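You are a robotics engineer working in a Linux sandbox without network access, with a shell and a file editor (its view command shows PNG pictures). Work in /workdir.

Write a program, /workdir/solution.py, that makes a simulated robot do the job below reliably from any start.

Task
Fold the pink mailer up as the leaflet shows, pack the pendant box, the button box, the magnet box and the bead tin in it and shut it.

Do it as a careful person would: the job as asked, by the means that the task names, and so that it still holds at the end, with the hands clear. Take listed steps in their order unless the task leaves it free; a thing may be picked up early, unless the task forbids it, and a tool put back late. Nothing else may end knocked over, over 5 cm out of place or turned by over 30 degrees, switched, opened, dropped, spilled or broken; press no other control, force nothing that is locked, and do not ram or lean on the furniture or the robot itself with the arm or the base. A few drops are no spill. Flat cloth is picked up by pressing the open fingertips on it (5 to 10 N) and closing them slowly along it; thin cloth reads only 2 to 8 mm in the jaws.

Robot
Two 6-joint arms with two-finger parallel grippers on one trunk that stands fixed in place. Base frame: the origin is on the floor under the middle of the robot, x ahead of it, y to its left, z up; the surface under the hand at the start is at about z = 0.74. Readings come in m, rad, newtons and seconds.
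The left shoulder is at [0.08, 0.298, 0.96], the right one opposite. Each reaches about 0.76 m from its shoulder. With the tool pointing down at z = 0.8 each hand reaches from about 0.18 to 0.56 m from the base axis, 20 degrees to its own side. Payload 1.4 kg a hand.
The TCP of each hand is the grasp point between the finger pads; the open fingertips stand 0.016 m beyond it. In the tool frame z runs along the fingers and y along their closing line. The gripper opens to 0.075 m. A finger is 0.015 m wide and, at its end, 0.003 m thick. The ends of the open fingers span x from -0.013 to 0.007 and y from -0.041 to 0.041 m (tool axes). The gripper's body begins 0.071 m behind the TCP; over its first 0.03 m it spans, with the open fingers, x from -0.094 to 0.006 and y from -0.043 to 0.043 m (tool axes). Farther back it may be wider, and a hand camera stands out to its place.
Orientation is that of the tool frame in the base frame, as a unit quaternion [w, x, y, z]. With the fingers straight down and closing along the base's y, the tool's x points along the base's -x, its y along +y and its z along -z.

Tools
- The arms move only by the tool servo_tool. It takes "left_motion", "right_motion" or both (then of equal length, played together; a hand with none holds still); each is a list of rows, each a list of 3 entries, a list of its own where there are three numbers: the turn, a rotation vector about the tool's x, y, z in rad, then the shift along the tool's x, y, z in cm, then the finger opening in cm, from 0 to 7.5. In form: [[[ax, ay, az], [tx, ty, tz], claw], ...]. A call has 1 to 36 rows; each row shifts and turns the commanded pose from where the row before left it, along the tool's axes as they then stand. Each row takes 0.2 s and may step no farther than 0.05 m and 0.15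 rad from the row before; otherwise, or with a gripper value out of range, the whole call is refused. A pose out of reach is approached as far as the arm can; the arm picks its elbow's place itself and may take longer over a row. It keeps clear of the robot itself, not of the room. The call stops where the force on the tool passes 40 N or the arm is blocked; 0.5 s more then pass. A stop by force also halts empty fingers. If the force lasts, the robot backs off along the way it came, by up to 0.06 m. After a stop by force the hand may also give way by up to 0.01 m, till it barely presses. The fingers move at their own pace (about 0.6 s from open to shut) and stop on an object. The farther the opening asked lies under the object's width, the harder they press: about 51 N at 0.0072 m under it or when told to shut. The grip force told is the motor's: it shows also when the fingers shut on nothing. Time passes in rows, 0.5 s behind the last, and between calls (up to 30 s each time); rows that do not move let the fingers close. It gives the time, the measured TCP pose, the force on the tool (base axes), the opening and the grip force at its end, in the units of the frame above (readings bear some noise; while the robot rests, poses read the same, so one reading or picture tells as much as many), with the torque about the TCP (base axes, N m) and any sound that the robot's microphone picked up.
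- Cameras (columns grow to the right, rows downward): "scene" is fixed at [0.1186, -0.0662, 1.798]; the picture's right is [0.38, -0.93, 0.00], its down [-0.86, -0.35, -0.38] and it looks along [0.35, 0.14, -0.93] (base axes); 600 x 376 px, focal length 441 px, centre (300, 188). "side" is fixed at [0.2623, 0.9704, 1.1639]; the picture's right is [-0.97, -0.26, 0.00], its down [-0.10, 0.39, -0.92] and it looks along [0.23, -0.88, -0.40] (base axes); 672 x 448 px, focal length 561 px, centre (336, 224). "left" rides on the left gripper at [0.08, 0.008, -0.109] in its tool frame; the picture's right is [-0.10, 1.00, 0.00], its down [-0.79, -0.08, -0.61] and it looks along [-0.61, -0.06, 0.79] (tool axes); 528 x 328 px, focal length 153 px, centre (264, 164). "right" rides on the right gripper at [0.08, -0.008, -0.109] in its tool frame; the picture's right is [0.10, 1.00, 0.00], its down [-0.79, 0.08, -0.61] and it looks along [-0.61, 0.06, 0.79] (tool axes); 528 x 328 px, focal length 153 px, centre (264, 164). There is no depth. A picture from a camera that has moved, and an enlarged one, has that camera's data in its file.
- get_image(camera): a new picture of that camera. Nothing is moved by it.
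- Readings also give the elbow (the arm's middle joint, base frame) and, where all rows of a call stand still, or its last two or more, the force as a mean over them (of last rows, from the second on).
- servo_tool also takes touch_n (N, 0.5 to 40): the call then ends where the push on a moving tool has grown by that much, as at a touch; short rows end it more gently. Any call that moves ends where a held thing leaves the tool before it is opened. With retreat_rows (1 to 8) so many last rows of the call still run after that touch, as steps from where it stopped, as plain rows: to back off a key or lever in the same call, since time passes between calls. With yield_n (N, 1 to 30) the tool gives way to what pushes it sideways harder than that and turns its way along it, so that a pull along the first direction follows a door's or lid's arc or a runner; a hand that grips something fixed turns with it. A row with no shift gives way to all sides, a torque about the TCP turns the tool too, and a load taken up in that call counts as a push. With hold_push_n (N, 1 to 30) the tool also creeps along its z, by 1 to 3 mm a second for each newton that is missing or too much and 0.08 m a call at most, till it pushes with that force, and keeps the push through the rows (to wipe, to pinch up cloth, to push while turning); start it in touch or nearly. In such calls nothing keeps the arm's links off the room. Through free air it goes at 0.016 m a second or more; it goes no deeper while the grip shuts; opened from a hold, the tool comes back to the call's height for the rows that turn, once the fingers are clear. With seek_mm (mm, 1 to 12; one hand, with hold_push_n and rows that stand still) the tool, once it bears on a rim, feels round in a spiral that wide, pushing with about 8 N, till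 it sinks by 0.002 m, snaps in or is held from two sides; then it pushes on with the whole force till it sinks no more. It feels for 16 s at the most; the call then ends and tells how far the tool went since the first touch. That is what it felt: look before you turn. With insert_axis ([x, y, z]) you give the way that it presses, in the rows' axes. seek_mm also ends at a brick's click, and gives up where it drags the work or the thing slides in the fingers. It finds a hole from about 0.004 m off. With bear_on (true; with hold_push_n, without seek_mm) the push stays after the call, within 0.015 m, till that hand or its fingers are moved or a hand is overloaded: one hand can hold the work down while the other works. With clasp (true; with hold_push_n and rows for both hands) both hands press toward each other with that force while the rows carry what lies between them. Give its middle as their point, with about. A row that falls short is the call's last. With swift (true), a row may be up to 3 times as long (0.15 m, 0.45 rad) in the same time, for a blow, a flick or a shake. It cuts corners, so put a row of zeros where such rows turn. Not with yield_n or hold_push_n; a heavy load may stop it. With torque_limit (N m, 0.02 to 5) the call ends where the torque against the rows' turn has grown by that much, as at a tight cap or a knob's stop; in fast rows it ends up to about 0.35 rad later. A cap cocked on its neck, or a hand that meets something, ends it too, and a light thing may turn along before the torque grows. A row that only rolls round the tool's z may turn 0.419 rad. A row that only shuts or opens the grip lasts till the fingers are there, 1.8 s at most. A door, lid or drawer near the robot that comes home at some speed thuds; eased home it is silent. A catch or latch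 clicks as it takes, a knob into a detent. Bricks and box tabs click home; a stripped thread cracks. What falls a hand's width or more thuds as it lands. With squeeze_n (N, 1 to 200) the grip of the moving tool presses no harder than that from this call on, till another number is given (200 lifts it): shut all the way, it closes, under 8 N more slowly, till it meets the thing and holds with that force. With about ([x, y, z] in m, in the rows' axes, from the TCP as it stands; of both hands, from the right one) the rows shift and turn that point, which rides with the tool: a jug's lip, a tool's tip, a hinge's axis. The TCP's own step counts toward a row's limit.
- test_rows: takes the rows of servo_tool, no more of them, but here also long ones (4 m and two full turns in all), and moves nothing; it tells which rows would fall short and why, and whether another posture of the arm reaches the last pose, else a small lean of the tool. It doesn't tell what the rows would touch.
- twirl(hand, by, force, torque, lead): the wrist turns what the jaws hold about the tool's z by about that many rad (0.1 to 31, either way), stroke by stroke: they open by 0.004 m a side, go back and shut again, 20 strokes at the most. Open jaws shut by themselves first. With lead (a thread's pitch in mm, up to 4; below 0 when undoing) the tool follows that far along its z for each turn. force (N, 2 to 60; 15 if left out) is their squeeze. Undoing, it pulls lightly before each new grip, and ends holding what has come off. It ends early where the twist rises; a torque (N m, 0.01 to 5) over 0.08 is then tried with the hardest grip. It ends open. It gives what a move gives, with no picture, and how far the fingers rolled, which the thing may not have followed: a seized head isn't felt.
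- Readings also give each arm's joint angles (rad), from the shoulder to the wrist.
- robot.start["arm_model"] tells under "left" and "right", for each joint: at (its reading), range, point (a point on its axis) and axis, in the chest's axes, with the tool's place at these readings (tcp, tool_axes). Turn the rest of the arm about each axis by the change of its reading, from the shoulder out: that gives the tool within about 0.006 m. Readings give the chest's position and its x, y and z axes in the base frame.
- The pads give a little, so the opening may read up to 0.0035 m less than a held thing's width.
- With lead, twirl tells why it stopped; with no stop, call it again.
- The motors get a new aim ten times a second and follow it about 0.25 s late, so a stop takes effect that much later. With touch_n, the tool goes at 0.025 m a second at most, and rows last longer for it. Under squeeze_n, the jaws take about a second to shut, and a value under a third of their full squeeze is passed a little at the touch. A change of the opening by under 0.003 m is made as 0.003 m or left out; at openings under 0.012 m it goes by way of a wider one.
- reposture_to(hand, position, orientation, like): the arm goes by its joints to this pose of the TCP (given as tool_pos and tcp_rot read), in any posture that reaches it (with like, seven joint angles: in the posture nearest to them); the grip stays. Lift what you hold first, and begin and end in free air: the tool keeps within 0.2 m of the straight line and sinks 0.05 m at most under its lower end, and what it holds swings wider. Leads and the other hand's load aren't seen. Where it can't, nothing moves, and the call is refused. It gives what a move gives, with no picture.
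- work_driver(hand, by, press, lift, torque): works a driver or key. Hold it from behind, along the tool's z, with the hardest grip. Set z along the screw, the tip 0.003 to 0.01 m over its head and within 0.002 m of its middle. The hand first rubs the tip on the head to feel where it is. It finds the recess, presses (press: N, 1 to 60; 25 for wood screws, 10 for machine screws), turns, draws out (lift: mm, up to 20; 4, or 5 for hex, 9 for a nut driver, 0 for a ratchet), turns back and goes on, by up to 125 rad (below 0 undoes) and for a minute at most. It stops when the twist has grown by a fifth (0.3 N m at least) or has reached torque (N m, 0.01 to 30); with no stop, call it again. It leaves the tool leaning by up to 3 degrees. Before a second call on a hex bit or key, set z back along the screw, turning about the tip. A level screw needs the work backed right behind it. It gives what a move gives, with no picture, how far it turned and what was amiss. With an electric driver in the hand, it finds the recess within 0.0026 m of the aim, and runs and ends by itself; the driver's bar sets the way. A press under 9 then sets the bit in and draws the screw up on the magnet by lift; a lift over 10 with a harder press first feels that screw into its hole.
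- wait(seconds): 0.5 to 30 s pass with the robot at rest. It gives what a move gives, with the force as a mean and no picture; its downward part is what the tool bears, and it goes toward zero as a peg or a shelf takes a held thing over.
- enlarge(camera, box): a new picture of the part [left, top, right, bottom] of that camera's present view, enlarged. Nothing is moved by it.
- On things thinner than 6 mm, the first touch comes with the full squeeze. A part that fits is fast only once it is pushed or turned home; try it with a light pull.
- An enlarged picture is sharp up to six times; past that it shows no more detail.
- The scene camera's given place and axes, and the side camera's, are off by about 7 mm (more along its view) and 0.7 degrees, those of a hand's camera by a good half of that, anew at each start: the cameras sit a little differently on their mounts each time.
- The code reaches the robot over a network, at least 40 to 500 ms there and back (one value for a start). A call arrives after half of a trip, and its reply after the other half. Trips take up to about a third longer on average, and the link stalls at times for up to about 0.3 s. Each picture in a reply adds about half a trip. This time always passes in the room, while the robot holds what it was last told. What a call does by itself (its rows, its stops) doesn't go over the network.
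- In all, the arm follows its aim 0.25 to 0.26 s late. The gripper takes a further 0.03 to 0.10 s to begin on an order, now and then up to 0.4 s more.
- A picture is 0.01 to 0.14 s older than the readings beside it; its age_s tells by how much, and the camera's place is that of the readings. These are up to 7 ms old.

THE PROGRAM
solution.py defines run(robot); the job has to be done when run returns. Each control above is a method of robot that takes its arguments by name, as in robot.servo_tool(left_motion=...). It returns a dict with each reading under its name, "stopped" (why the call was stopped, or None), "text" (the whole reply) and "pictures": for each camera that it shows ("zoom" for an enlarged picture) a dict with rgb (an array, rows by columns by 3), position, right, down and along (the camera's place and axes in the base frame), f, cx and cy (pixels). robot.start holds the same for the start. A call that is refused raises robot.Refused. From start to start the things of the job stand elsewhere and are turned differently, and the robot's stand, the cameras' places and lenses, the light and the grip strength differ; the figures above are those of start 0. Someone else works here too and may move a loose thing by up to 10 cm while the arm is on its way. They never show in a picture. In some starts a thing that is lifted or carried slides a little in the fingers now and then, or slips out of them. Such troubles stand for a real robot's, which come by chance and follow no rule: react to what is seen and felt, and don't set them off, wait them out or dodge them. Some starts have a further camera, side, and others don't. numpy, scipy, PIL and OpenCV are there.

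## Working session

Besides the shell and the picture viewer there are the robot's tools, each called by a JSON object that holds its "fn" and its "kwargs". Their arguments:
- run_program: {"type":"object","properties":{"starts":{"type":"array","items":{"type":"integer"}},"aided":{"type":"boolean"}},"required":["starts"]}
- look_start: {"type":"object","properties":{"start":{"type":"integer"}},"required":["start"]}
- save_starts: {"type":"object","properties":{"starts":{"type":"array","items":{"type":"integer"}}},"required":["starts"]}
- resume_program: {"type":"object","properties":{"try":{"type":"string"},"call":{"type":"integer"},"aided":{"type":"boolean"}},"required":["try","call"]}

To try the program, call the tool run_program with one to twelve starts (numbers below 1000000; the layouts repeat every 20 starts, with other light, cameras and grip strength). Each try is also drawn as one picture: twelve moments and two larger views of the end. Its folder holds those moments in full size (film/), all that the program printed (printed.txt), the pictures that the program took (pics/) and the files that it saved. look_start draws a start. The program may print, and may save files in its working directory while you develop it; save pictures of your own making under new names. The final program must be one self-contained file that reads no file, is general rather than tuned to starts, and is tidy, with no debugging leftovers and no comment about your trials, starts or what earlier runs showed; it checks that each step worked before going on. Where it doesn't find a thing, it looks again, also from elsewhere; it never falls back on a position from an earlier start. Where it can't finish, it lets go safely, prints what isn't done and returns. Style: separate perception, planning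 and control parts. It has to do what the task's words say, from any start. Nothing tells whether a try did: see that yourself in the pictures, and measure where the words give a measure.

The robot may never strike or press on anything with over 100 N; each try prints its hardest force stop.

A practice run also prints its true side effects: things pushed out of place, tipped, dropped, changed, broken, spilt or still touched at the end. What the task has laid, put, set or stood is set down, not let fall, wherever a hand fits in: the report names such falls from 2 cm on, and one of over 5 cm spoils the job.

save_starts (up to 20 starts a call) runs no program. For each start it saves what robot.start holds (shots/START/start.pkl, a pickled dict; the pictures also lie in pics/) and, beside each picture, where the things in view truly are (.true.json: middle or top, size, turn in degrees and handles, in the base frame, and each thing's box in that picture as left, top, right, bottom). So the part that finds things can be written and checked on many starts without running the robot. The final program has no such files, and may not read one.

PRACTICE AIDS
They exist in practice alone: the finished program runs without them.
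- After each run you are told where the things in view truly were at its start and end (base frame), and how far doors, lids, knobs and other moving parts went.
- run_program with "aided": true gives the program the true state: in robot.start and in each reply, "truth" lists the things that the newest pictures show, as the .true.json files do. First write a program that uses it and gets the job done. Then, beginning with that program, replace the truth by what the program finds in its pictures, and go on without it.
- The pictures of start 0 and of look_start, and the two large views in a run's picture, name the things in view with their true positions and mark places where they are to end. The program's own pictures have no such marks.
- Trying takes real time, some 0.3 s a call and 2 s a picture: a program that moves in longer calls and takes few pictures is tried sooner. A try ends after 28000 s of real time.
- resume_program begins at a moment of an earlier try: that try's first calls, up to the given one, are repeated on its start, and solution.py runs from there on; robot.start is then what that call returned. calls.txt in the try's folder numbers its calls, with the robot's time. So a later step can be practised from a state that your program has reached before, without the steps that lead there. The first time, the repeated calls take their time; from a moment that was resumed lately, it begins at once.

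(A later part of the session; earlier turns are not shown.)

```bash
cd /workdir; cat src/35_plan.py src/40_arms.py src/50_moves.py
```

```text
# ----------------------------------------------------------------------------
# Planning: where a hand has to be, for a mailer in a given state. Places and
# directions are written in the mailer's frame.
# ----------------------------------------------------------------------------

FRONTWARD = (0, -1, 0)


def offset(box, pose, by, w=None):
    return shifted(pose, box.direction(by), w)


def backed(pose, distance, w=None):
    """The pose drawn back along the fingers."""
    return shifted(pose, -distance * pose.R[:, 2], w)


def at_rest(box, hand):
    s = SIDE[hand]
    return box.tool((s * 250, -20, 170), (-s * 0.1, 0.35, -1), (s, -0.7, 0))


def pinning(box, hand, x, y, lean):
    """Shut fingers on the flat card, leaning toward the hand's own side."""
    return box.tool((x, y, BOARD), (-SIDE[hand] * tan(lean), 0, -1), FRONTWARD)


def on_handle(box, w=0.0, slope=0.0):
    """The left hand astride the creased inner wall, with the blank raised by slope about its right end."""
    pose = box.tool((-216, 24, BOARD / 2), (1, 0, 0), FRONTWARD, w, panel="left inner")
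    return moved(nudge(np.r_[0, 0, 0, box.direction((0, slope, 0))], box.world((INNER_EDGE, 0, 0))), pose)


def on_ear(box, wall, angle, bend, w=0.0, lower=None):
    """The right hand astride an ear that is bent against its wall. lower: the gap to the finger beneath."""
    side, skew, y = (1, 15, 88) if wall == "back" else (-1, 28, 98)
    ear = f"right {wall} ear"
    tip = (101, side * y, BOARD / 2 + (0 if lower is None else w / 2 - lower))
    return box.folded({wall: angle, ear: bend}).tool(tip, (-cos(skew), -side * sin(skew), 0), FRONTWARD, w, panel=ear)


def behind_back_wall(box, a):
    """The right hand's shut fingers behind the lid, and from 130 degrees on behind the wall itself. Also the lever."""
    r = np.interp(a, (100, 118, 132), (198, 150, 66))
    gap = max(4.5, 27 * cos(a) + 6 * sin(a))
    tip = (np.interp(a, (70, 100), (30, -10)), FRONT + r * cos(a) + gap * sin(a), max(BOARD / 2 + r * sin(a) - gap * cos(a), 10))
    return box.tool(tip, (np.interp(a, (100, 135), (-1, -0.6)), np.interp(a, (90, 125, 145), (0.25, -0.35, -0.25)), -0.7), FRONTWARD), r


def before_front_wall(box, a, tilt=30.0):
    """The right hand's shut fingers against the front wall: its edge rides up their flank, then their tip pushes."""
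    if a < 90 - tilt:
        y, z = -FRONT - WALL * cos(a) + 22 * sin(tilt) - 8 * cos(tilt), WALL * sin(a) - 22 * cos(tilt) - 8 * sin(tilt)
    else:
        r = np.interp(a, (70, 100), (56, 65))
        y, z = -FRONT - r * cos(a) - 4.5 * sin(a), BOARD / 2 + r * sin(a) - 4.5 * cos(a)
    return box.tool((-45, y, max(z, 8)), (-0.25, tan(tilt), -1), (1, 0, 0))


def on_front_wall(box, hand, w=0.0, a=88.0, x=62.0, lean=30.0):
    """A hand astride the upright front wall."""
    s = SIDE[hand]
    return box.folded({"front": a}).tool((s * x, -RIM + 34, BOARD / 2), (-s * sin(lean), cos(lean), 0), (s, 0, 0), w, panel="front")


def ear_point(box, hand, wall, a, gap, height):
    """A point just outside an ear that is folded by a, in the mailer's frame."""
    ear = f"{hand} {wall} ear"
    flat = (SIDE[hand] * (EAR_FOLD + 35), (FRONT + height) * (1 if wall == "back" else -1), BOARD / 2 - gap)
    return box.local(apply(box.folded({ear: a}).panel_frames()[ear], flat))


def under_wing(box, hand, a, gap=6.0):
    """Shut fingers that come in from the side, below the lid's wing, to start a back ear."""
    s, swing = SIDE[hand], np.interp(a, (0, 50, 100), (0, 12, 35))
    return box.tool(ear_point(box, hand, "back", a, gap, 14), (-s * cos(swing), sin(swing), -tan(45)), (-s * sin(swing), -cos(swing), 0))


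def outside_ear(box, hand, wall, a, gap=0.0):
    """Shut fingers that come from above and push an ear round."""
    s = SIDE[hand]
    forward = 24 if wall == "back" else np.interp(a, (0, 140), (14, -4))
    tip = ear_point(box, hand, wall, a, gap + np.interp(a, (0, 90, 150), (5, 7, 5)), 13 if wall == "back" else 18)
    return box.tool(tip, (-s * tan(38), tan(forward), -1), (s, 0, 0))


def with_side(box, hand, outer, fold):
    """The mailer with an outer wall raised, and the two folds above it bent by fold in all."""
    top = np.interp(fold, (0, 100, 180), (0, 25, 90))
    return box.folded({hand + " outer": outer, hand + " top": top, hand + " inner": fold - top})


def on_inner(box, hand, outer, fold, w=0.0):
    """A hand astride the free edge of an inner wall."""
    s = SIDE[hand]
    return with_side(box, hand, outer, fold).tool((s * 216, -12, BOARD / 2), (-s, 0.36, 0), FRONTWARD, w, panel=hand + " inner")


def scooping(box, hand, outer):
    """An open hand with one fingertip on the outer wall. The other finger turns the inner wall over."""
    s = SIDE[hand]
    lean, forward, w, y = (np.interp(outer, (45, 90), values) for values in ((58, 27), (10, 27), (62, 67), (-10, 4)))
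    tip = (s * (SIDE_FOLD + 56 * cos(outer) + 3 * sin(outer)), y, BOARD / 2 + 56 * sin(outer) - 3 * cos(outer))
    return box.tool(tip, (-s * tan(lean), tan(forward) / cos(lean), -1), FRONTWARD, w, -s)


def squeezing(box, hand, fold):
    """One finger on the upright outer wall, the other on the inner wall as that comes down."""
    s, lean = SIDE[hand], np.interp(fold, (90, 110, 180), (25, 22, 0))
    flat = (s * (INNER_FOLD + 54), 9, -np.interp(fold, (90, 160), (2.5, 0)))
    tip = box.local(apply(with_side(box, hand, 90, fold).panel_frames()[hand + " inner"], flat))
    return box.tool(tip, (-s * tan(lean), tan(29), -1), FRONTWARD, (SIDE_FOLD + 2 - s * tip[0]) / cos(lean), s)


def on_side_wall(box, hand, w=0.0, y=-8.0, forward=26.0, z=38.0):
    """A hand astride a finished side wall."""
    return box.tool((SIDE[hand] * EAR_FOLD, y, z), (0, tan(forward), -1), FRONTWARD, w)


def over_side_wall(box, hand, w, z, roll=0.0):
    """A hand astride a rolled side wall, leaning so that its palm can bear on the top. roll turns the fingertips outward."""
    s = SIDE[hand]
    return moved(nudge(np.r_[0, 0, 0, box.direction((0, -s * roll, 0))], box.world((s * EAR_FOLD, 0, 81))), on_side_wall(box, hand, w, 13, 32, z))


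def on_tuck(box, hand, w=0.0):
    """A hand astride a corner of the tuck flap."""
    s, lean = SIDE[hand], max(72 - box.folds["back"] - box.folds["lid"] - box.folds["tuck"], 0)
    tip, pointing, camera = (s * 40, TUCK_FOLD + 42, BOARD / 2), (-s * cos(20), -sin(20) * cos(lean), -sin(20) * sin(lean)), (0, -cos(lean), -sin(lean))
    return box.tool(tip, pointing, camera, w, panel="tuck")


def round_wing(box, hand, a, behind=0.0):
    """One finger behind the lid, the other on a wing that is folded by a."""
    s, reach, gap = SIDE[hand], 46, np.interp(a, (0, 90, 160), (4.5, 2.5, 1.5))
    out, ahead = reach * cos(a) + gap * sin(a), BOARD / 2 + reach * sin(a) - gap * cos(a)
    return box.tool((s * (WING_FOLD + out), 184, ahead - behind), (-s, -0.45, 0), (0, -1, 0), max(ahead + 1, 0), s, panel="lid")


def on_rim(box, hand):
    """Shut fingers on top of a side wall, clear of the lid and its wings."""
    s = SIDE[hand]
    return box.tool((s * 78.5, -18, 81), (-s * tan(33), tan(15), -1), FRONTWARD)


def over_ridge(box, hand, tilt, gap=0.0):
    """One finger on the tuck flap and the other behind the lid."""
    s, frames = SIDE[hand], box.panel_frames()
    front = box.local(apply(frames["tuck"], (s * 25, TUCK_FOLD + 46, -1 - gap)))
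    to_lid = np.linalg.inv(frames["lid"]) @ box.frame()
    w = -(apply(to_lid, front)[2] + 1 + gap) / (to_lid[2, :3] @ vec(0, cos(tilt), sin(tilt)))
    return box.tool(front, (-s * tan(32), sin(tilt), -cos(tilt)), (s, 0, 0), np.clip(w, 40, 74), s)


def on_lid(box, hand, tilt, w, back=30.0):
    """The rear finger on the lid, this far from the tuck's fold."""
    s = SIDE[hand]
    tip = box.local(apply(box.panel_frames()["lid"], (s * 25, TUCK_FOLD - back, -1)))
    return box.tool(tip, (-s * tan(32), sin(tilt), -cos(tilt)), (s, 0, 0), w, -s)


def with_lid(box, back, lid, tuck):
    return box.folded({"back": back, "lid": lid, "tuck": tuck})


# ----------------------------------------------------------------------------
# Control
# ----------------------------------------------------------------------------

ROW_TIME, ROW_SHIFT, ROW_TURN, CALL_ROWS = 0.2, 48.0, 8.3, 36


class Arms:
    """Moves the hands through poses. These are true poses, as far as the arms' errors are known."""

    def __init__(self, robot):
        self.robot, self.reading, self.heard = robot, robot.start, ""
        self.errors = {hand: np.zeros(9) for hand in HANDS}
        self.told = {hand: self.as_read(hand) for hand in HANDS}

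    def call(self, name, **arguments):
        reply = getattr(self.robot, name)(**arguments)
        if "left_tool_pos" in reply:
            self.reading = reply
        self.heard += " ".join(re.findall(r"heard: .*", reply["text"]))
        return reply

    def as_read(self, hand):
        w, x, y, z = self.reading[hand + "_tcp_rot"]
        return Pose(1000 * vec(*self.reading[hand + "_tool_pos"]), Rotation.from_quat([x, y, z, w]).as_matrix(),
                    1000 * self.reading[hand + "_grip_width"])

    def to_true(self, hand, pose):
        return moved(misreading(hand, joints_for(hand, pose)[0], self.errors[hand]), pose)

    def to_told(self, hand, pose):
        errors = self.errors[hand]
        q = joints_for(hand, shifted(pose, -errors[:3]))[0] - errors[3:]
        return moved(np.linalg.inv(misreading(hand, q, errors)), pose)

    def pose(self, hand):
        return self.to_true(hand, self.as_read(hand))

    def aim(self, hand):
        return self.to_true(hand, self.told[hand])

    def tip(self, hand, finger=0):
        return fingertip(self.pose(hand), finger)

    def force(self, hand):
        return vec(*self.reading[hand + "_contact_force"])

    def lag(self, hand):
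        """From where the fingertip is to where it was told to be."""
        return fingertip(self.aim(hand)) - self.tip(hand)

    def wait(self, seconds):
        self.call("wait", seconds=seconds)

    def move(self, ways, speed=200.0, spin=40.0, carrying=False, may_stop=False, **options):
        """Takes each hand through its list of poses, in step. Gives the reason of a stop, which fails unless it may stop.

        The robot stops when a thing leaves the fingers. Unless they are carrying it, the move then goes on."""
        count = max(map(len, ways.values()))
        ahead = [{hand: self.to_told(hand, way[min(i, len(way) - 1)]) for hand, way in ways.items()} for i in range(count)]
        for _ in range(30):
            rows = [{hand: self.told[hand] for hand in ways}]
            for goal in ahead:
                legs = {hand: (rows[-1][hand], goal[hand]) for hand in ways}
                count = max(max(np.linalg.norm(b.p - a.p) / min(speed * ROW_TIME, ROW_SHIFT),
                                np.linalg.norm(turn_between(a.R, b.R)) / min(spin * ROW_TIME, ROW_TURN)) for a, b in legs.values())
                count = max(1, int(np.ceil(count - 1e-3)))
                rows += [{hand: between(a, b, (k + 1) / count) for hand, (a, b) in legs.items()} for k in range(count)]
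            stopped, last = self.play(rows[:CALL_ROWS + 1], options)
            ahead = rows[last + (not stopped):]
            if not ahead or stopped and (carrying or "left the tool" not in stopped):
                break
        if stopped and not may_stop:
            raise Failure("a move was stopped: " + stopped)
        return stopped

    def play(self, rows, options):
        """One call. Gives the reason of a stop, and the last row that was begun."""
        ways = {hand: [row[hand] for row in rows] for hand in rows[0]}
        motions = {hand + "_motion": [[np.radians(turn_between(a.R, b.R)).tolist(), (a.R.T @ (b.p - a.p) / 10).tolist(),
                                       float(np.clip(b.w / 10, 0, 7.5))] for a, b in zip(way, way[1:])] for hand, way in ways.items()}
        reply = self.call("servo_tool", **motions, **options)
        short = re.search(r"hand out of reach.*", reply["text"])
        stopped = reply["stopped"] or (short and short.group(0))
        row = re.search(r"row (\d+)", stopped or "")
        last = min(int(row.group(1)), len(rows) - 1) if row else len(rows) - 1
        for hand, way in ways.items():
            a, b, now = way[last - 1], way[last], self.as_read(hand)
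            step = b.p - a.p
            if "now the measured one" in (stopped or "") or hand + " hand out of reach" in reply["text"]:
                self.told[hand] = now._replace(w=b.w)
            elif stopped and step @ step > 1e-6:
                self.told[hand] = b._replace(p=a.p + step * ((now.p - a.p) @ step) / (step @ step))
            else:
                self.told[hand] = b
        return stopped, last

    def go(self, hand, *poses, **options):
        return self.move({hand: list(poses)}, **options)

    def shift(self, hand, by, w=None, **options):
        return self.go(hand, shifted(self.aim(hand), by, w), **options)

    def settle(self, hand, pose, finger=0, rounds=2, limit=12.0):
        """Adds to the command what the arm gives under its load, so that the fingertip gets to the pose."""
        for _ in range(rounds):
            miss = fingertip(pose, finger) - self.tip(hand, finger)
            if np.linalg.norm(miss) < 1.5:
                break
            self.shift(hand, miss * min(1.0, limit / np.linalg.norm(miss)), speed=60)


class Moves:
    """The moves that several steps share. Places and directions are given in the mailer's frame."""

    def __init__(self, robot):
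        self.arms = Arms(robot)
        self.eyes = Eyes(self.arms)
        self.box = None

    def exerting(self, hand, pose, force, finger=0):
        return loaded(hand, pose, self.box.direction(force), finger)

    def rest(self, *hands):
        self.arms.move({hand: [at_rest(self.box, hand)] for hand in hands or HANDS})

    def look(self, **spread):
        self.box = self.eyes.follow(self.box, {name.replace("_", " "): value for name, value in spread.items()})

    def pin(self, hand, x, y, lean, force=24, above=80):
        """Presses the card to the table with shut fingers."""
        pose = pinning(self.box, hand, x, y, lean)
        self.arms.go(hand, shifted(pose, above * UP), shifted(pose, 12 * UP))
        self.arms.go(hand, pose, loaded(hand, pose, -force * UP), speed=60)
        say(self, "pin", hand)

    def grip(self, hand, pose, w=44.0, depth=50.0):
        """Comes in along the open fingers and shuts them."""
        self.arms.go(hand, shifted(backed(pose, depth + 5, w), 40 * UP), backed(pose, depth, w), backed(pose, 0, w))
        self.arms.go(hand, pose)
        say(self, "gripped", hand)

    def let_go(self, hand, w=36.0, depth=45.0):
        pose = self.arms.pose(hand)
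        self.arms.go(hand, backed(pose, 0, w))
        self.arms.go(hand, backed(pose, depth, w), shifted(backed(pose, depth + 5, w), 45 * UP))

    def lift_off(self, *hands, height=110):
        poses = {hand: self.arms.pose(hand)._replace(w=self.arms.aim(hand).w) for hand in hands}
        self.arms.move({hand: [shifted(pose, 3 * UP), shifted(pose, height * UP)] for hand, pose in poses.items()})

    def slide(self, origin, yaw, spots, press=6.0):
        """Drags the mailer to a new place with a fingertip of each hand."""
        arms, start = self.arms, self.box
        swing = wrap(yaw - start.yaw)
        steps = 2 + int(max(abs(swing) / 12, np.linalg.norm(origin - start.origin) / 45))
        stages = [Mailer(start.origin + share * (origin - start.origin), start.yaw + share * swing, start.folds)
                  for share in np.linspace(0, 1, steps)]
        ways = {hand: [Pose(stage.world((*spots[hand], BOARD)), axes((0.1, 0.33 * s, -1), (-1, 0, 0)), 0.0) for stage in stages]
                for hand, s in SIDE.items()}
        ways = {hand: [shifted(pose, -pose.R @ FINGERTIP) for pose in way] for hand, way in ways.items()}
        arms.move({hand: [shifted(way[0], 100 * UP), shifted(way[0], 12 * UP)] for hand, way in ways.items()})
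        arms.move({hand: [loaded(hand, way[0], -press / 2 * UP)] for hand, way in ways.items()}, speed=50)
        say(self, "slide down", *HANDS)
        bias = {hand: -1.5 * UP for hand in HANDS}
        for k in list(range(1, steps)) + [steps - 1] * 2:
            misses = {hand: (fingertip(way[k]) - arms.tip(hand)) * (1, 1, 0) for hand, way in ways.items()}
            if k == steps - 1 and max(map(np.linalg.norm, misses.values())) < 4:
                break
            poses = {}
            for hand, way in ways.items():
                bias[hand] = bias[hand] + np.clip((arms.force(hand)[2] - press - 2) / 3.5, -2, 2) * UP
                poses[hand] = [loaded(hand, shifted(way[k], bias[hand] + 2 * UP), press * (0.7 * unit(way[k].p - way[k - 1].p) - UP))]
            arms.move(poses, speed=100)
            for hand, way in ways.items():
                bias[hand] = bias[hand] + np.clip(0.7 * (fingertip(way[k]) - arms.tip(hand)), -10, 10) * (1, 1, 0)
            self.box = stages[k]
            say(self, "slid", *HANDS)
        self.box = stages[-1]
        self.lift_off(*HANDS)
```

```bash
cd /workdir; cat src/60_fold.py src/70_close.py src/80_job.py dev/main.py
```

```text
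class Folding(Moves):
    """Steps 1 to 5 of the leaflet."""

    def crease_side(self, hand, y, forward=0.0, goal=95.0, push=8.0, w=50.0):
        """Lifts the flat inner wall by the friction of one finger's pad against its edge, and so creases its fold."""
        arms, s, radius = self.arms, SIDE[hand], 77.5
        finger = -s

        def at(out, up, inward=0.0, upward=0.0, lean=12.0):
            pose = self.box.tool((s * out, y, up), (-s * tan(lean), tan(forward), -1), FRONTWARD, w, finger)
            return self.exerting(hand, pose, (-s * inward, 0, upward), finger)

        arms.go(hand, at(INNER_EDGE + 14, 100), at(INNER_EDGE + 14, 10))
        arms.go(hand, at(INNER_EDGE + 12, 0), at(INNER_EDGE + 12, 0, 0, -8), speed=50)
        table = self.box.local(arms.tip(hand, finger))[2]
        say(self, "table %.1f" % table, (hand, finger))
        arms.go(hand, at(INNER_EDGE + 10, table, 2, -3), at(INNER_EDGE - 2, table, 3, -3), at(INNER_EDGE - 2, table, 6, -4), speed=50)
        edge = s * self.box.local(arms.tip(hand, finger))[0]
        say(self, "edge %.1f" % edge, (hand, finger))

        def lifted(a):
            along, across = push * np.interp(a, (0, 40, 90), (1, 0.8, 0.4)), 1.8 * min(1, a / 20)
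            return at(edge - radius * (1 - cos(a)), table + radius * sin(a),
                      along * cos(a) + across * sin(a), across * cos(a) - along * sin(a), 12 + min(a / 4, 16))

        arms.go(hand, at(edge, table, 0.8 * push, -5), at(edge, table, push, -2), *[lifted(a) for a in (2, 5, 10, 20, 30)], speed=70)
        say(self, "lift 30", (hand, finger))
        arms.go(hand, *[lifted(a) for a in np.linspace(40, goal, 6)], speed=80)
        arms.wait(2)
        say(self, "creased", (hand, finger))
        arms.go(hand, at(225, 85, lean=24), at(255, 130, lean=20))
        self.box.folds.update({hand + " top": 7, hand + " inner": 31})

    def carry(self, x):
        self.box = Mailer((x, 0, TABLE), -90, self.box.folds)
        self.arms.go("left", on_handle(self.box), speed=100)
        say(self, "carried", "left")

    def crease_by_ear(self, wall, goal, bend=45.0, slope=17.0):
        """The left hand lifts the blank, so that the right one can pinch an ear and turn the wall up by it."""
        arms, box = self.arms, self.box
        ready = offset(box, on_ear(box, wall, 0, bend, 50, 6), (6, 0, 0))
        aside = offset(box, ready, (50, 0, 8))
        arms.move({"left": [on_handle(box), on_handle(box, 0, slope)], "right": [shifted(aside, 110 * UP), shifted(aside, 60 * UP)]})
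        tipped(self, slope)
        arms.go("right", aside, ready, speed=100)
        say(self, "astride", "left", "right")
        moving(self, wall)
        tipped(self, 0)
        arms.move({"left": [on_handle(box)], "right": [on_ear(box, wall, 0, bend, 50, 2)]}, speed=120)
        arms.go("right", *[on_ear(box, wall, 0, bend, w, 2) for w in (40, 30, 20, 10)], on_ear(box, wall, 0, bend))
        arms.wait(0.5)
        say(self, "ear held", "left", "right")
        arms.go("right", *[shifted(on_ear(box, wall, a, bend), -UP) for a in np.linspace(0, goal, 9)[1:]], speed=100)
        arms.wait(3)
        say(self, wall + " creased", "left", "right")
        rest = (goal - 15) * 0.62
        arms.go("right", on_ear(box, wall, rest + 15, bend), on_ear(box, wall, rest + 4, bend - 12), speed=100)
        self.let_go("right", depth=38)
        box.folds.update({wall: rest - 3, f"right {wall} ear": 0.7 * (bend - 15)})
        moving(self)

    def raise_back(self, goal=144.0):
        arms, box = self.arms, self.box

        def at(a, torque=0.0):
            pose, lever = behind_back_wall(box, a)
            return self.exerting("right", pose, torque / lever * vec(0, -sin(a), cos(a)))

        start = box.folds["back"]
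        self.pin("left", -145, 0, 28)
        under = at(start - 8)
        arms.go("right", offset(box, under, (150, -60, 50)), offset(box, under, (120, 0, 0)), under)
        moving(self, "back")
        arms.go("right", *[at(a, 250) for a in (start + 5, 45, 60, 70, 80, 90, 100, 110, 118, 125, 132)], speed=120)
        say(self, "back 132", "right")
        arms.go("right", at(140, 350), at(goal, 600), speed=50)
        say(self, "back", "right")
        arms.settle("right", at(goal))
        arms.wait(4)
        say(self, "dwelt", "right", "left")
        arms.go("right", *[at(a) for a in (132, 125, 118, 105, 90, 75)], offset(box, at(75), (200, 0, 0)))
        box.folds.update({"back": 85, "right back ear": 0})
        moving(self)
        self.lift_off("left")
        self.rest()

    def raise_front(self, goal=146.0):
        arms, box = self.arms, self.box

        def at(a, force=0.0):
            return self.exerting("right", before_front_wall(box, a), force * vec(0, sin(a), cos(a)))

        start = box.folds["front"]
        self.pin("left", -145, 0, 28)
        arms.go("right", offset(box, at(start), (0, -10, 100)), offset(box, at(start), (0, -18, 25)), offset(box, at(start), (0, -14, 0)))
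        moving(self, "front")
        for angles in (np.linspace(start, 70, 4), (80, 90, 105, 120, 132)):
            arms.go("right", *[at(a, 4) for a in angles], speed=80)
            say(self, "front %d" % angles[-1], "right")
        arms.go("right", at(140, 5), at(goal, 9), speed=50)
        say(self, "front", "right")
        arms.settle("right", at(goal))
        arms.wait(4)
        say(self, "dwelt", "right", "left")
        arms.go("right", *[at(a) for a in (130, 110, 90, 75)], offset(box, at(75), (0, -10, 80)))
        box.folds.update({"front": 85, "right front ear": 0})
        moving(self)
        self.lift_off("left")
        self.rest()

    def push_round(self, hand, pose_at, angles, force=2.0, dwell=4.0):
        """Takes a fingertip along an arc against a fold, and stays at its end while the fold takes a set."""
        arms = self.arms
        along = [unit(fingertip(pose_at(a + 1)) - fingertip(pose_at(a))) for a in angles]
        arms.go(hand, *[loaded(hand, pose_at(a), force * way) for a, way in zip(angles, along)], speed=70)
        say(self, "pushed to %d" % angles[-1], hand)
        arms.settle(hand, pose_at(angles[-1]))
        arms.wait(dwell)
        say(self, "dwelt", hand, OTHER[hand])

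    def start_back_ear(self, hand, goal=105.0):
        arms, box, s = self.arms, self.box, SIDE[hand]
        start = box.folds[hand + " back ear"]
        behind = under_wing(box, hand, start, 22)
        arms.go(hand, offset(box, behind, (s * 65, 0, 100)), offset(box, behind, (s * 60, 0, 20)), behind)
        moving(self, hand + " back ear")
        self.push_round(hand, lambda a: under_wing(box, hand, a), np.linspace(start, goal, 7), dwell=2)
        clear = under_wing(box, hand, 45, 12)
        arms.go(hand, under_wing(box, hand, 75), clear, offset(box, clear, (s * 45, 0, 25)), offset(box, clear, (s * 60, -20, 80)))
        box.folds[hand + " back ear"] = 56
        moving(self)

    def fold_ear(self, hand, wall, goal=150.0):
        arms, box, s = self.arms, self.box, SIDE[hand]
        ear = f"{hand} {wall} ear"
        start = box.folds[ear]
        ready = outside_ear(box, hand, wall, start, 13)
        arms.go(hand, offset(box, backed(ready, 80), (0, 0, 30)), backed(ready, 70), ready)
        moving(self, ear)
        self.push_round(hand, lambda a: outside_ear(box, hand, wall, a), np.linspace(start, goal, 2 + int((goal - start) / 18)))
        clear = outside_ear(box, hand, wall, 85, 10)
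        arms.go(hand, *[outside_ear(box, hand, wall, a) for a in (130, 110, 95)], clear, backed(clear, 80), speed=120)
        box.folds[ear] = 89
        if wall == "back":
            box.folds["back"] = min(box.folds["back"], 72)
        moving(self)

    def hold(self, hand):
        """Takes the mailer by a finished side wall, or else by the front wall."""
        box = self.box
        self.held = on_side_wall(box, hand, 0, 12, 46) if box.folds[hand + " inner"] > 80 else on_front_wall(box, hand)
        if np.linalg.norm(self.arms.tip(hand) - fingertip(self.held)) > 15:
            self.grip(hand, self.held)
        else:
            self.arms.go(hand, self.held._replace(w=self.arms.aim(hand).w), self.held)
        miss = self.arms.tip(hand) - fingertip(self.held)
        self.held_at = box.local(self.arms.tip(hand) - self.held.R[:, 1] * (miss @ self.held.R[:, 1]))
        self.track(hand)

    def track(self, holder):
        """The mailer goes with the hand that holds it."""
        self.box.origin[:2] += (self.arms.tip(holder) - self.box.world(self.held_at))[:2]

    def against_hold(self, hand, poses, forces, finger=0, **options):
        """Takes a hand through poses in which it exerts these forces, while the other hand bears them."""
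        forces = np.broadcast_to(forces, (len(poses), 3))
        return self.arms.move({hand: [self.exerting(hand, pose, force, finger) for pose, force in zip(poses, forces)],
                               OTHER[hand]: [self.exerting(OTHER[hand], self.held, -force) for force in forces]}, **options)

    def fold_ears(self, hand):
        self.hold(OTHER[hand])
        self.start_back_ear(hand)
        self.fold_ear(hand, "back")
        self.fold_ear(hand, "front")
        self.rest(hand)

    def crease_outer(self, hand, goal=78.0):
        """Turns the outer wall up by the creased inner one."""
        arms, box, s = self.arms, self.box, SIDE[hand]
        fold = box.folds[hand + " top"] + box.folds[hand + " inner"]
        self.grip(hand, on_inner(box, hand, 0, fold))
        moving(self, hand + " outer")
        angles = np.linspace(0, goal, 8)[1:]
        self.against_hold(hand, [on_inner(box, hand, a, 34 - a / 6) for a in angles], [1.5 * vec(-s * sin(a), 0, cos(a)) for a in angles], speed=120)
        arms.wait(3)
        say(self, "outer creased", hand, OTHER[hand])
        self.against_hold(hand, [on_inner(box, hand, a, 34 - a / 6) for a in (66, 55, 44)], (0, 0, 0), speed=120)
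        self.let_go(hand, depth=35)
        say(self, "let go", hand)
        box.folds.update(with_side(box, hand, 41, 27).folds)
        moving(self)

    def roll_side(self, hand):
        """Raises the outer wall, turns the inner one over the ears, and squeezes the two together."""
        arms, box, s = self.arms, self.box, SIDE[hand]
        self.hold(OTHER[hand])
        self.crease_outer(hand)
        ready = offset(box, scooping(box, hand, 42), (s * 100, 0, 0))
        arms.go(hand, offset(box, ready, (0, 0, 60)), ready)
        moving(self, hand + " outer")
        self.against_hold(hand, [scooping(box, hand, 42)], (-s * 1.5, 0, 0), -s, speed=100)
        say(self, "scoop", (hand, -s), OTHER[hand])
        self.against_hold(hand, [scooping(box, hand, a) for a in (52, 62, 72, 81, 90)], [(-s * f, 0, 0) for f in (2, 2.5, 3, 3.5, 4)], -s, speed=70)
        say(self, "scooped", (hand, -s), OTHER[hand])
        self.track(OTHER[hand])
        self.against_hold(hand, [squeezing(box, hand, fold) for fold in (95, 105, 120, 135, 150, 160)], (-s * 3, 0, 0), -s, speed=70)
        self.track(OTHER[hand])
        self.against_hold(hand, [over_side_wall(box, hand, w, z) for w, z in ((26, 27), (16, 24))], (-s * 1, 0, 0), speed=60)
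        say(self, "rolled", hand, OTHER[hand])
        box.folds.update(with_side(box, hand, 90, 180).folds)
        moving(self)

    def lock_side(self, hand):
        """Presses the rolled wall down with the palm, while the inner finger brings its tab over the slot."""
        arms, box = self.arms, self.box

        def pressing(force, roll):
            return loaded(hand, over_side_wall(box, hand, 12, 9, roll), -force * UP, point=PALM)

        arms.heard = ""
        for force, roll in ((16, 4), (21, 6), (25, 8)):
            self.track(OTHER[hand])
            arms.go(hand, over_side_wall(box, hand, 12, 18), speed=40)
            say(self, "closed", hand, OTHER[hand])
            for way in ([(4, 0), (force, 0)], [(force, roll / 2)], [(force, roll)], [(force + 6, 0)]):
                arms.go(hand, *[pressing(*p) for p in way], speed=40, spin=10)
                say(self, "press %s %s" % way[-1], hand)
            arms.go(hand, pressing(0, 0), over_side_wall(box, hand, 16, 13), speed=80)
            arms.go(hand, over_side_wall(box, hand, 16, 22), speed=40)
            say(self, "eased", hand)
            if "click" in arms.heard:
                return
        raise Failure("the tab of the %s wall did not click home" % hand)


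class Closing(Folding):
    """Steps 6 and 7 of the leaflet."""

    def move_box(self, x):
        self.hold("left")
        self.box = Mailer((x, 0, TABLE), -90, self.box.folds)
        self.held = on_side_wall(self.box, "left", 0, 12, 46)
        self.arms.go("left", self.held, speed=100)
        self.arms.settle("left", self.held)

    def right_back_wall(self):
        """Pushes the lid upright from behind."""
        arms, box = self.arms, self.box
        start = box.folds["back"]
        at = [behind_back_wall(box, a)[0] for a in np.linspace(start - 7, 96, 5)]
        arms.go("right", offset(box, at[0], (130, -70, 0)), offset(box, at[0], (90, 0, 0)), at[0])
        moving(self, "back")
        arms.go("right", *at, speed=100)
        arms.wait(2)
        say(self, "upright", "right", "left")
        arms.go("right", at[2], offset(box, at[2], (120, 0, 0)))
        box.folds["back"] = 85
        moving(self)
        self.let_go("left")
        self.rest()

    def fold_wing(self, hand, goal=163.0):
        """Sweeps a wing round with one finger, by opening and shutting the hand, while the other finger backs the lid."""
        arms, box = self.arms, self.box
        start = box.folds[hand + " wing"]
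        ready = round_wing(box, hand, start, 14)
        arms.go(hand, offset(box, backed(ready, 70), (0, -10, 30)), backed(ready, 50), ready)
        moving(self, hand + " wing")
        for angles in (np.linspace(start, 90, 7), np.linspace(105, goal, 5)):
            arms.go(hand, *[round_wing(box, hand, a) for a in angles], speed=50)
            say(self, "wing %d" % angles[-1], (hand, SIDE[hand]), OTHER[hand])
        arms.wait(4)
        say(self, "dwelt", hand)
        clear = round_wing(box, hand, 80)
        arms.go(hand, *[round_wing(box, hand, a) for a in (145, 125, 105)], clear, backed(clear, 60), speed=100)
        box.folds[hand + " wing"] = 98
        moving(self)

    def press_rim(self, hand, force=14):
        pose = on_rim(self.box, hand)
        self.arms.go(hand, shifted(backed(pose, 70), 20 * UP), shifted(pose, 10 * UP))
        self.arms.settle(hand, shifted(pose, 10 * UP))
        self.arms.go(hand, pose, loaded(hand, pose, -force * UP), speed=50)
        say(self, "rim", hand)

    def fold_tuck(self, hand, goal=98.0):
        arms, box = self.arms, self.box
        now = vec(*[box.folds[name] for name in ("back", "lid", "tuck")])
        moving(self, "back")
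        arms.go(hand, *[on_tuck(with_lid(box, *folds), hand) for folds in np.linspace(now, (68, 4, goal), 8)[1:]], speed=100)
        arms.wait(4)
        say(self, "tuck", hand, OTHER[hand])
        arms.go(hand, *[on_tuck(with_lid(box, *folds), hand) for folds in ((71, 3, 80), (74, 2, 60))], speed=100)
        self.let_go(hand, depth=45)
        box.folds.update({"back": 74, "lid": 2, "tuck": 55})
        moving(self)

    def shut_lid(self, hand):
        """With the back wall leaning back, the tuck's tip passes well behind the front wall."""
        arms, box = self.arms, self.box
        ready = over_ridge(box, hand, 8, 12)
        arms.go(hand, offset(box, backed(ready, 40), (0, -10, 15)), ready)
        moving(self, "back")
        now = [box.folds[name] for name in ("back", "lid", "tuck")] + [8]
        for first, last in ((now, (76, 12, 85, 2)), ((76, 12, 85, 2), (76, 22, 106, -4)), ((76, 22, 106, -4), (77, 45, 107, 15)), ((77, 45, 107, 15), (78, 66, 106, 30))):
            arms.go(hand, *[over_ridge(with_lid(box, *state[:3]), hand, state[3]) for state in np.linspace(first, last, 4)[1:]], speed=60)
            say(self, "ridge %s" % (last,), (hand, SIDE[hand]), OTHER[hand])
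            snap(self, (0, 0, 110), 300)
        arms.go(hand, *[on_lid(with_lid(box, 78, 66, 100), hand, tilt, w) for tilt, w in ((27, 56), (20, 65), (12, 74))], speed=60)
        say(self, "opened", (hand, -SIDE[hand]))
        arms.go(hand, *[on_lid(with_lid(box, *folds), hand, tilt, 74) for *folds, tilt in ((82, 74, 95, 4), (86, 82, 92, -2), (90, 90, 90, -8))], speed=50)
        say(self, "down", (hand, -SIDE[hand]))
        shut = on_lid(with_lid(box, 90, 90, 90), hand, -8, 74)
        arms.go(hand, self.exerting(hand, shut, (0, -2, -7), -SIDE[hand]), speed=40)
        arms.wait(4)
        say(self, "pressed", (hand, -SIDE[hand]))
        snap(self, (0, 0, 60), 250)
        box.folds.update({"back": 90, "lid": 90, "tuck": 90})
        self.lift_off(*HANDS, height=70)
        self.rest()


class Job(Closing):
    def survey(self):
        """Looks at the flat blank from several postures, which shows the errors of arms and cameras."""
        stations = ((330, 300, 170, 5, 0, 0), (420, 250, 90, 35, 10, 0), (300, 130, 110, 5, 25, 70), (450, 130, 120, 15, 0, 80),
                    (320, 200, 70, 20, 15, 20))
        for x, y, z, lean, forward, roll in stations:
            poses = {}
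            for hand, s in SIDE.items():
                R = axes((tan(forward), s * tan(lean), -1), (-cos(roll), -s * sin(roll), 0))
                poses[hand] = [Pose(vec(x, -s * y, TABLE + z), R, 75.0)]
            self.arms.move(poses)
            self.box = self.eyes.find_flat(self.box)
def run(robot):
    job,at=begin(robot)
    flat={'left':(-148,-35),'right':(148,-35)}
    def cal():
        job.survey(); log(job.arms.errors)
    def mid(x,flat_=False):
        def f():
            job.slide(vec(x,0,740),-90,flat); job.rest()
            if flat_: job.box=job.eyes.find_flat(job.box)
            else: job.look()
        return f
    def crease():
        job.pin('right',20,22,16); job.crease_side('left',22); job.lift_off('right'); job.rest(); job.look(left_top=3,left_inner=12,left_outer=3)
    H=dict(left_top=2,left_inner=8)
    def backear():
        job.grip('left',on_handle(job.box)); job.crease_by_ear('back',65); job.carry(345); job.let_go('left'); job.rest(); job.look(back=10,right_back_ear=10,**H)
    def back(): job.raise_back(); job.look(back=6,lid=4,tuck=4,**H)
    def frontear(): job.grip('left',on_handle(job.box)); job.carry(445); job.crease_by_ear('front',66); job.let_go('left'); job.rest(); job.look(front=10,back=3,right_front_ear=10,**H)
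    def front(): job.raise_front(); job.look(front=6,back=4,lid=2,**H)
    def ears(h):
        def f(): job.fold_ears(h); job.look(front=3,back=3,**{h+' front ear':10,h+' back ear':10},**(H if h=='left' else {}))
        return f
    def side(h):
        def f():
            job.lock_side(h); job.let_go(OTHER[h]); job.rest(OTHER[h])
            if h=='left': job.hold(h)
            else: job.let_go(h,depth=55); job.rest(h)
            job.look(front=3,back=8,**{h+' outer':5})
        return f
    def rcrease(): job.hold('left'); job.crease_side('right',-25,10); job.rest('right'); job.look(right_inner=10,right_top=2,right_outer=3)
    def pack(): job.move_box(400); job.right_back_wall(); job.look(back=5,lid=2,tuck=2)
    def rwing(): job.grip('left',on_tuck(job.box,'left'),50,45); job.fold_wing('right')
    def lwing():
        job.grip('right',on_tuck(job.box,'right'),50,45); job.let_go('left'); job.fold_wing('left'); job.rest('left'); job.look(back=3,lid=3,tuck=3,left_wing=10,right_wing=10)
    def tuck(): job.press_rim('left'); job.fold_tuck('right'); job.look(back=6,lid=6,tuck=10)
    def shut(): job.shut_lid('right'); job.arms.wait(5); job.look(back=5,lid=8,front=3); snap(job,(0,0,60),250)
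    stages(job,at,[('cal',cal),('place',mid(335,True)),('crease',crease),('back',backear),('back2',back),('front',frontear),('front2',front),('lears',ears('left')),
        ('lside',lambda:job.roll_side('left')),('llock',side('left')),('rears',ears('right')),('rcrease',rcrease),('rside',lambda:job.roll_side('right')),
        ('rlock',side('right')),('pack',pack),('rwing',rwing),('lwing',lwing),('tuck',tuck),('shut',shut),('end',None)])
```

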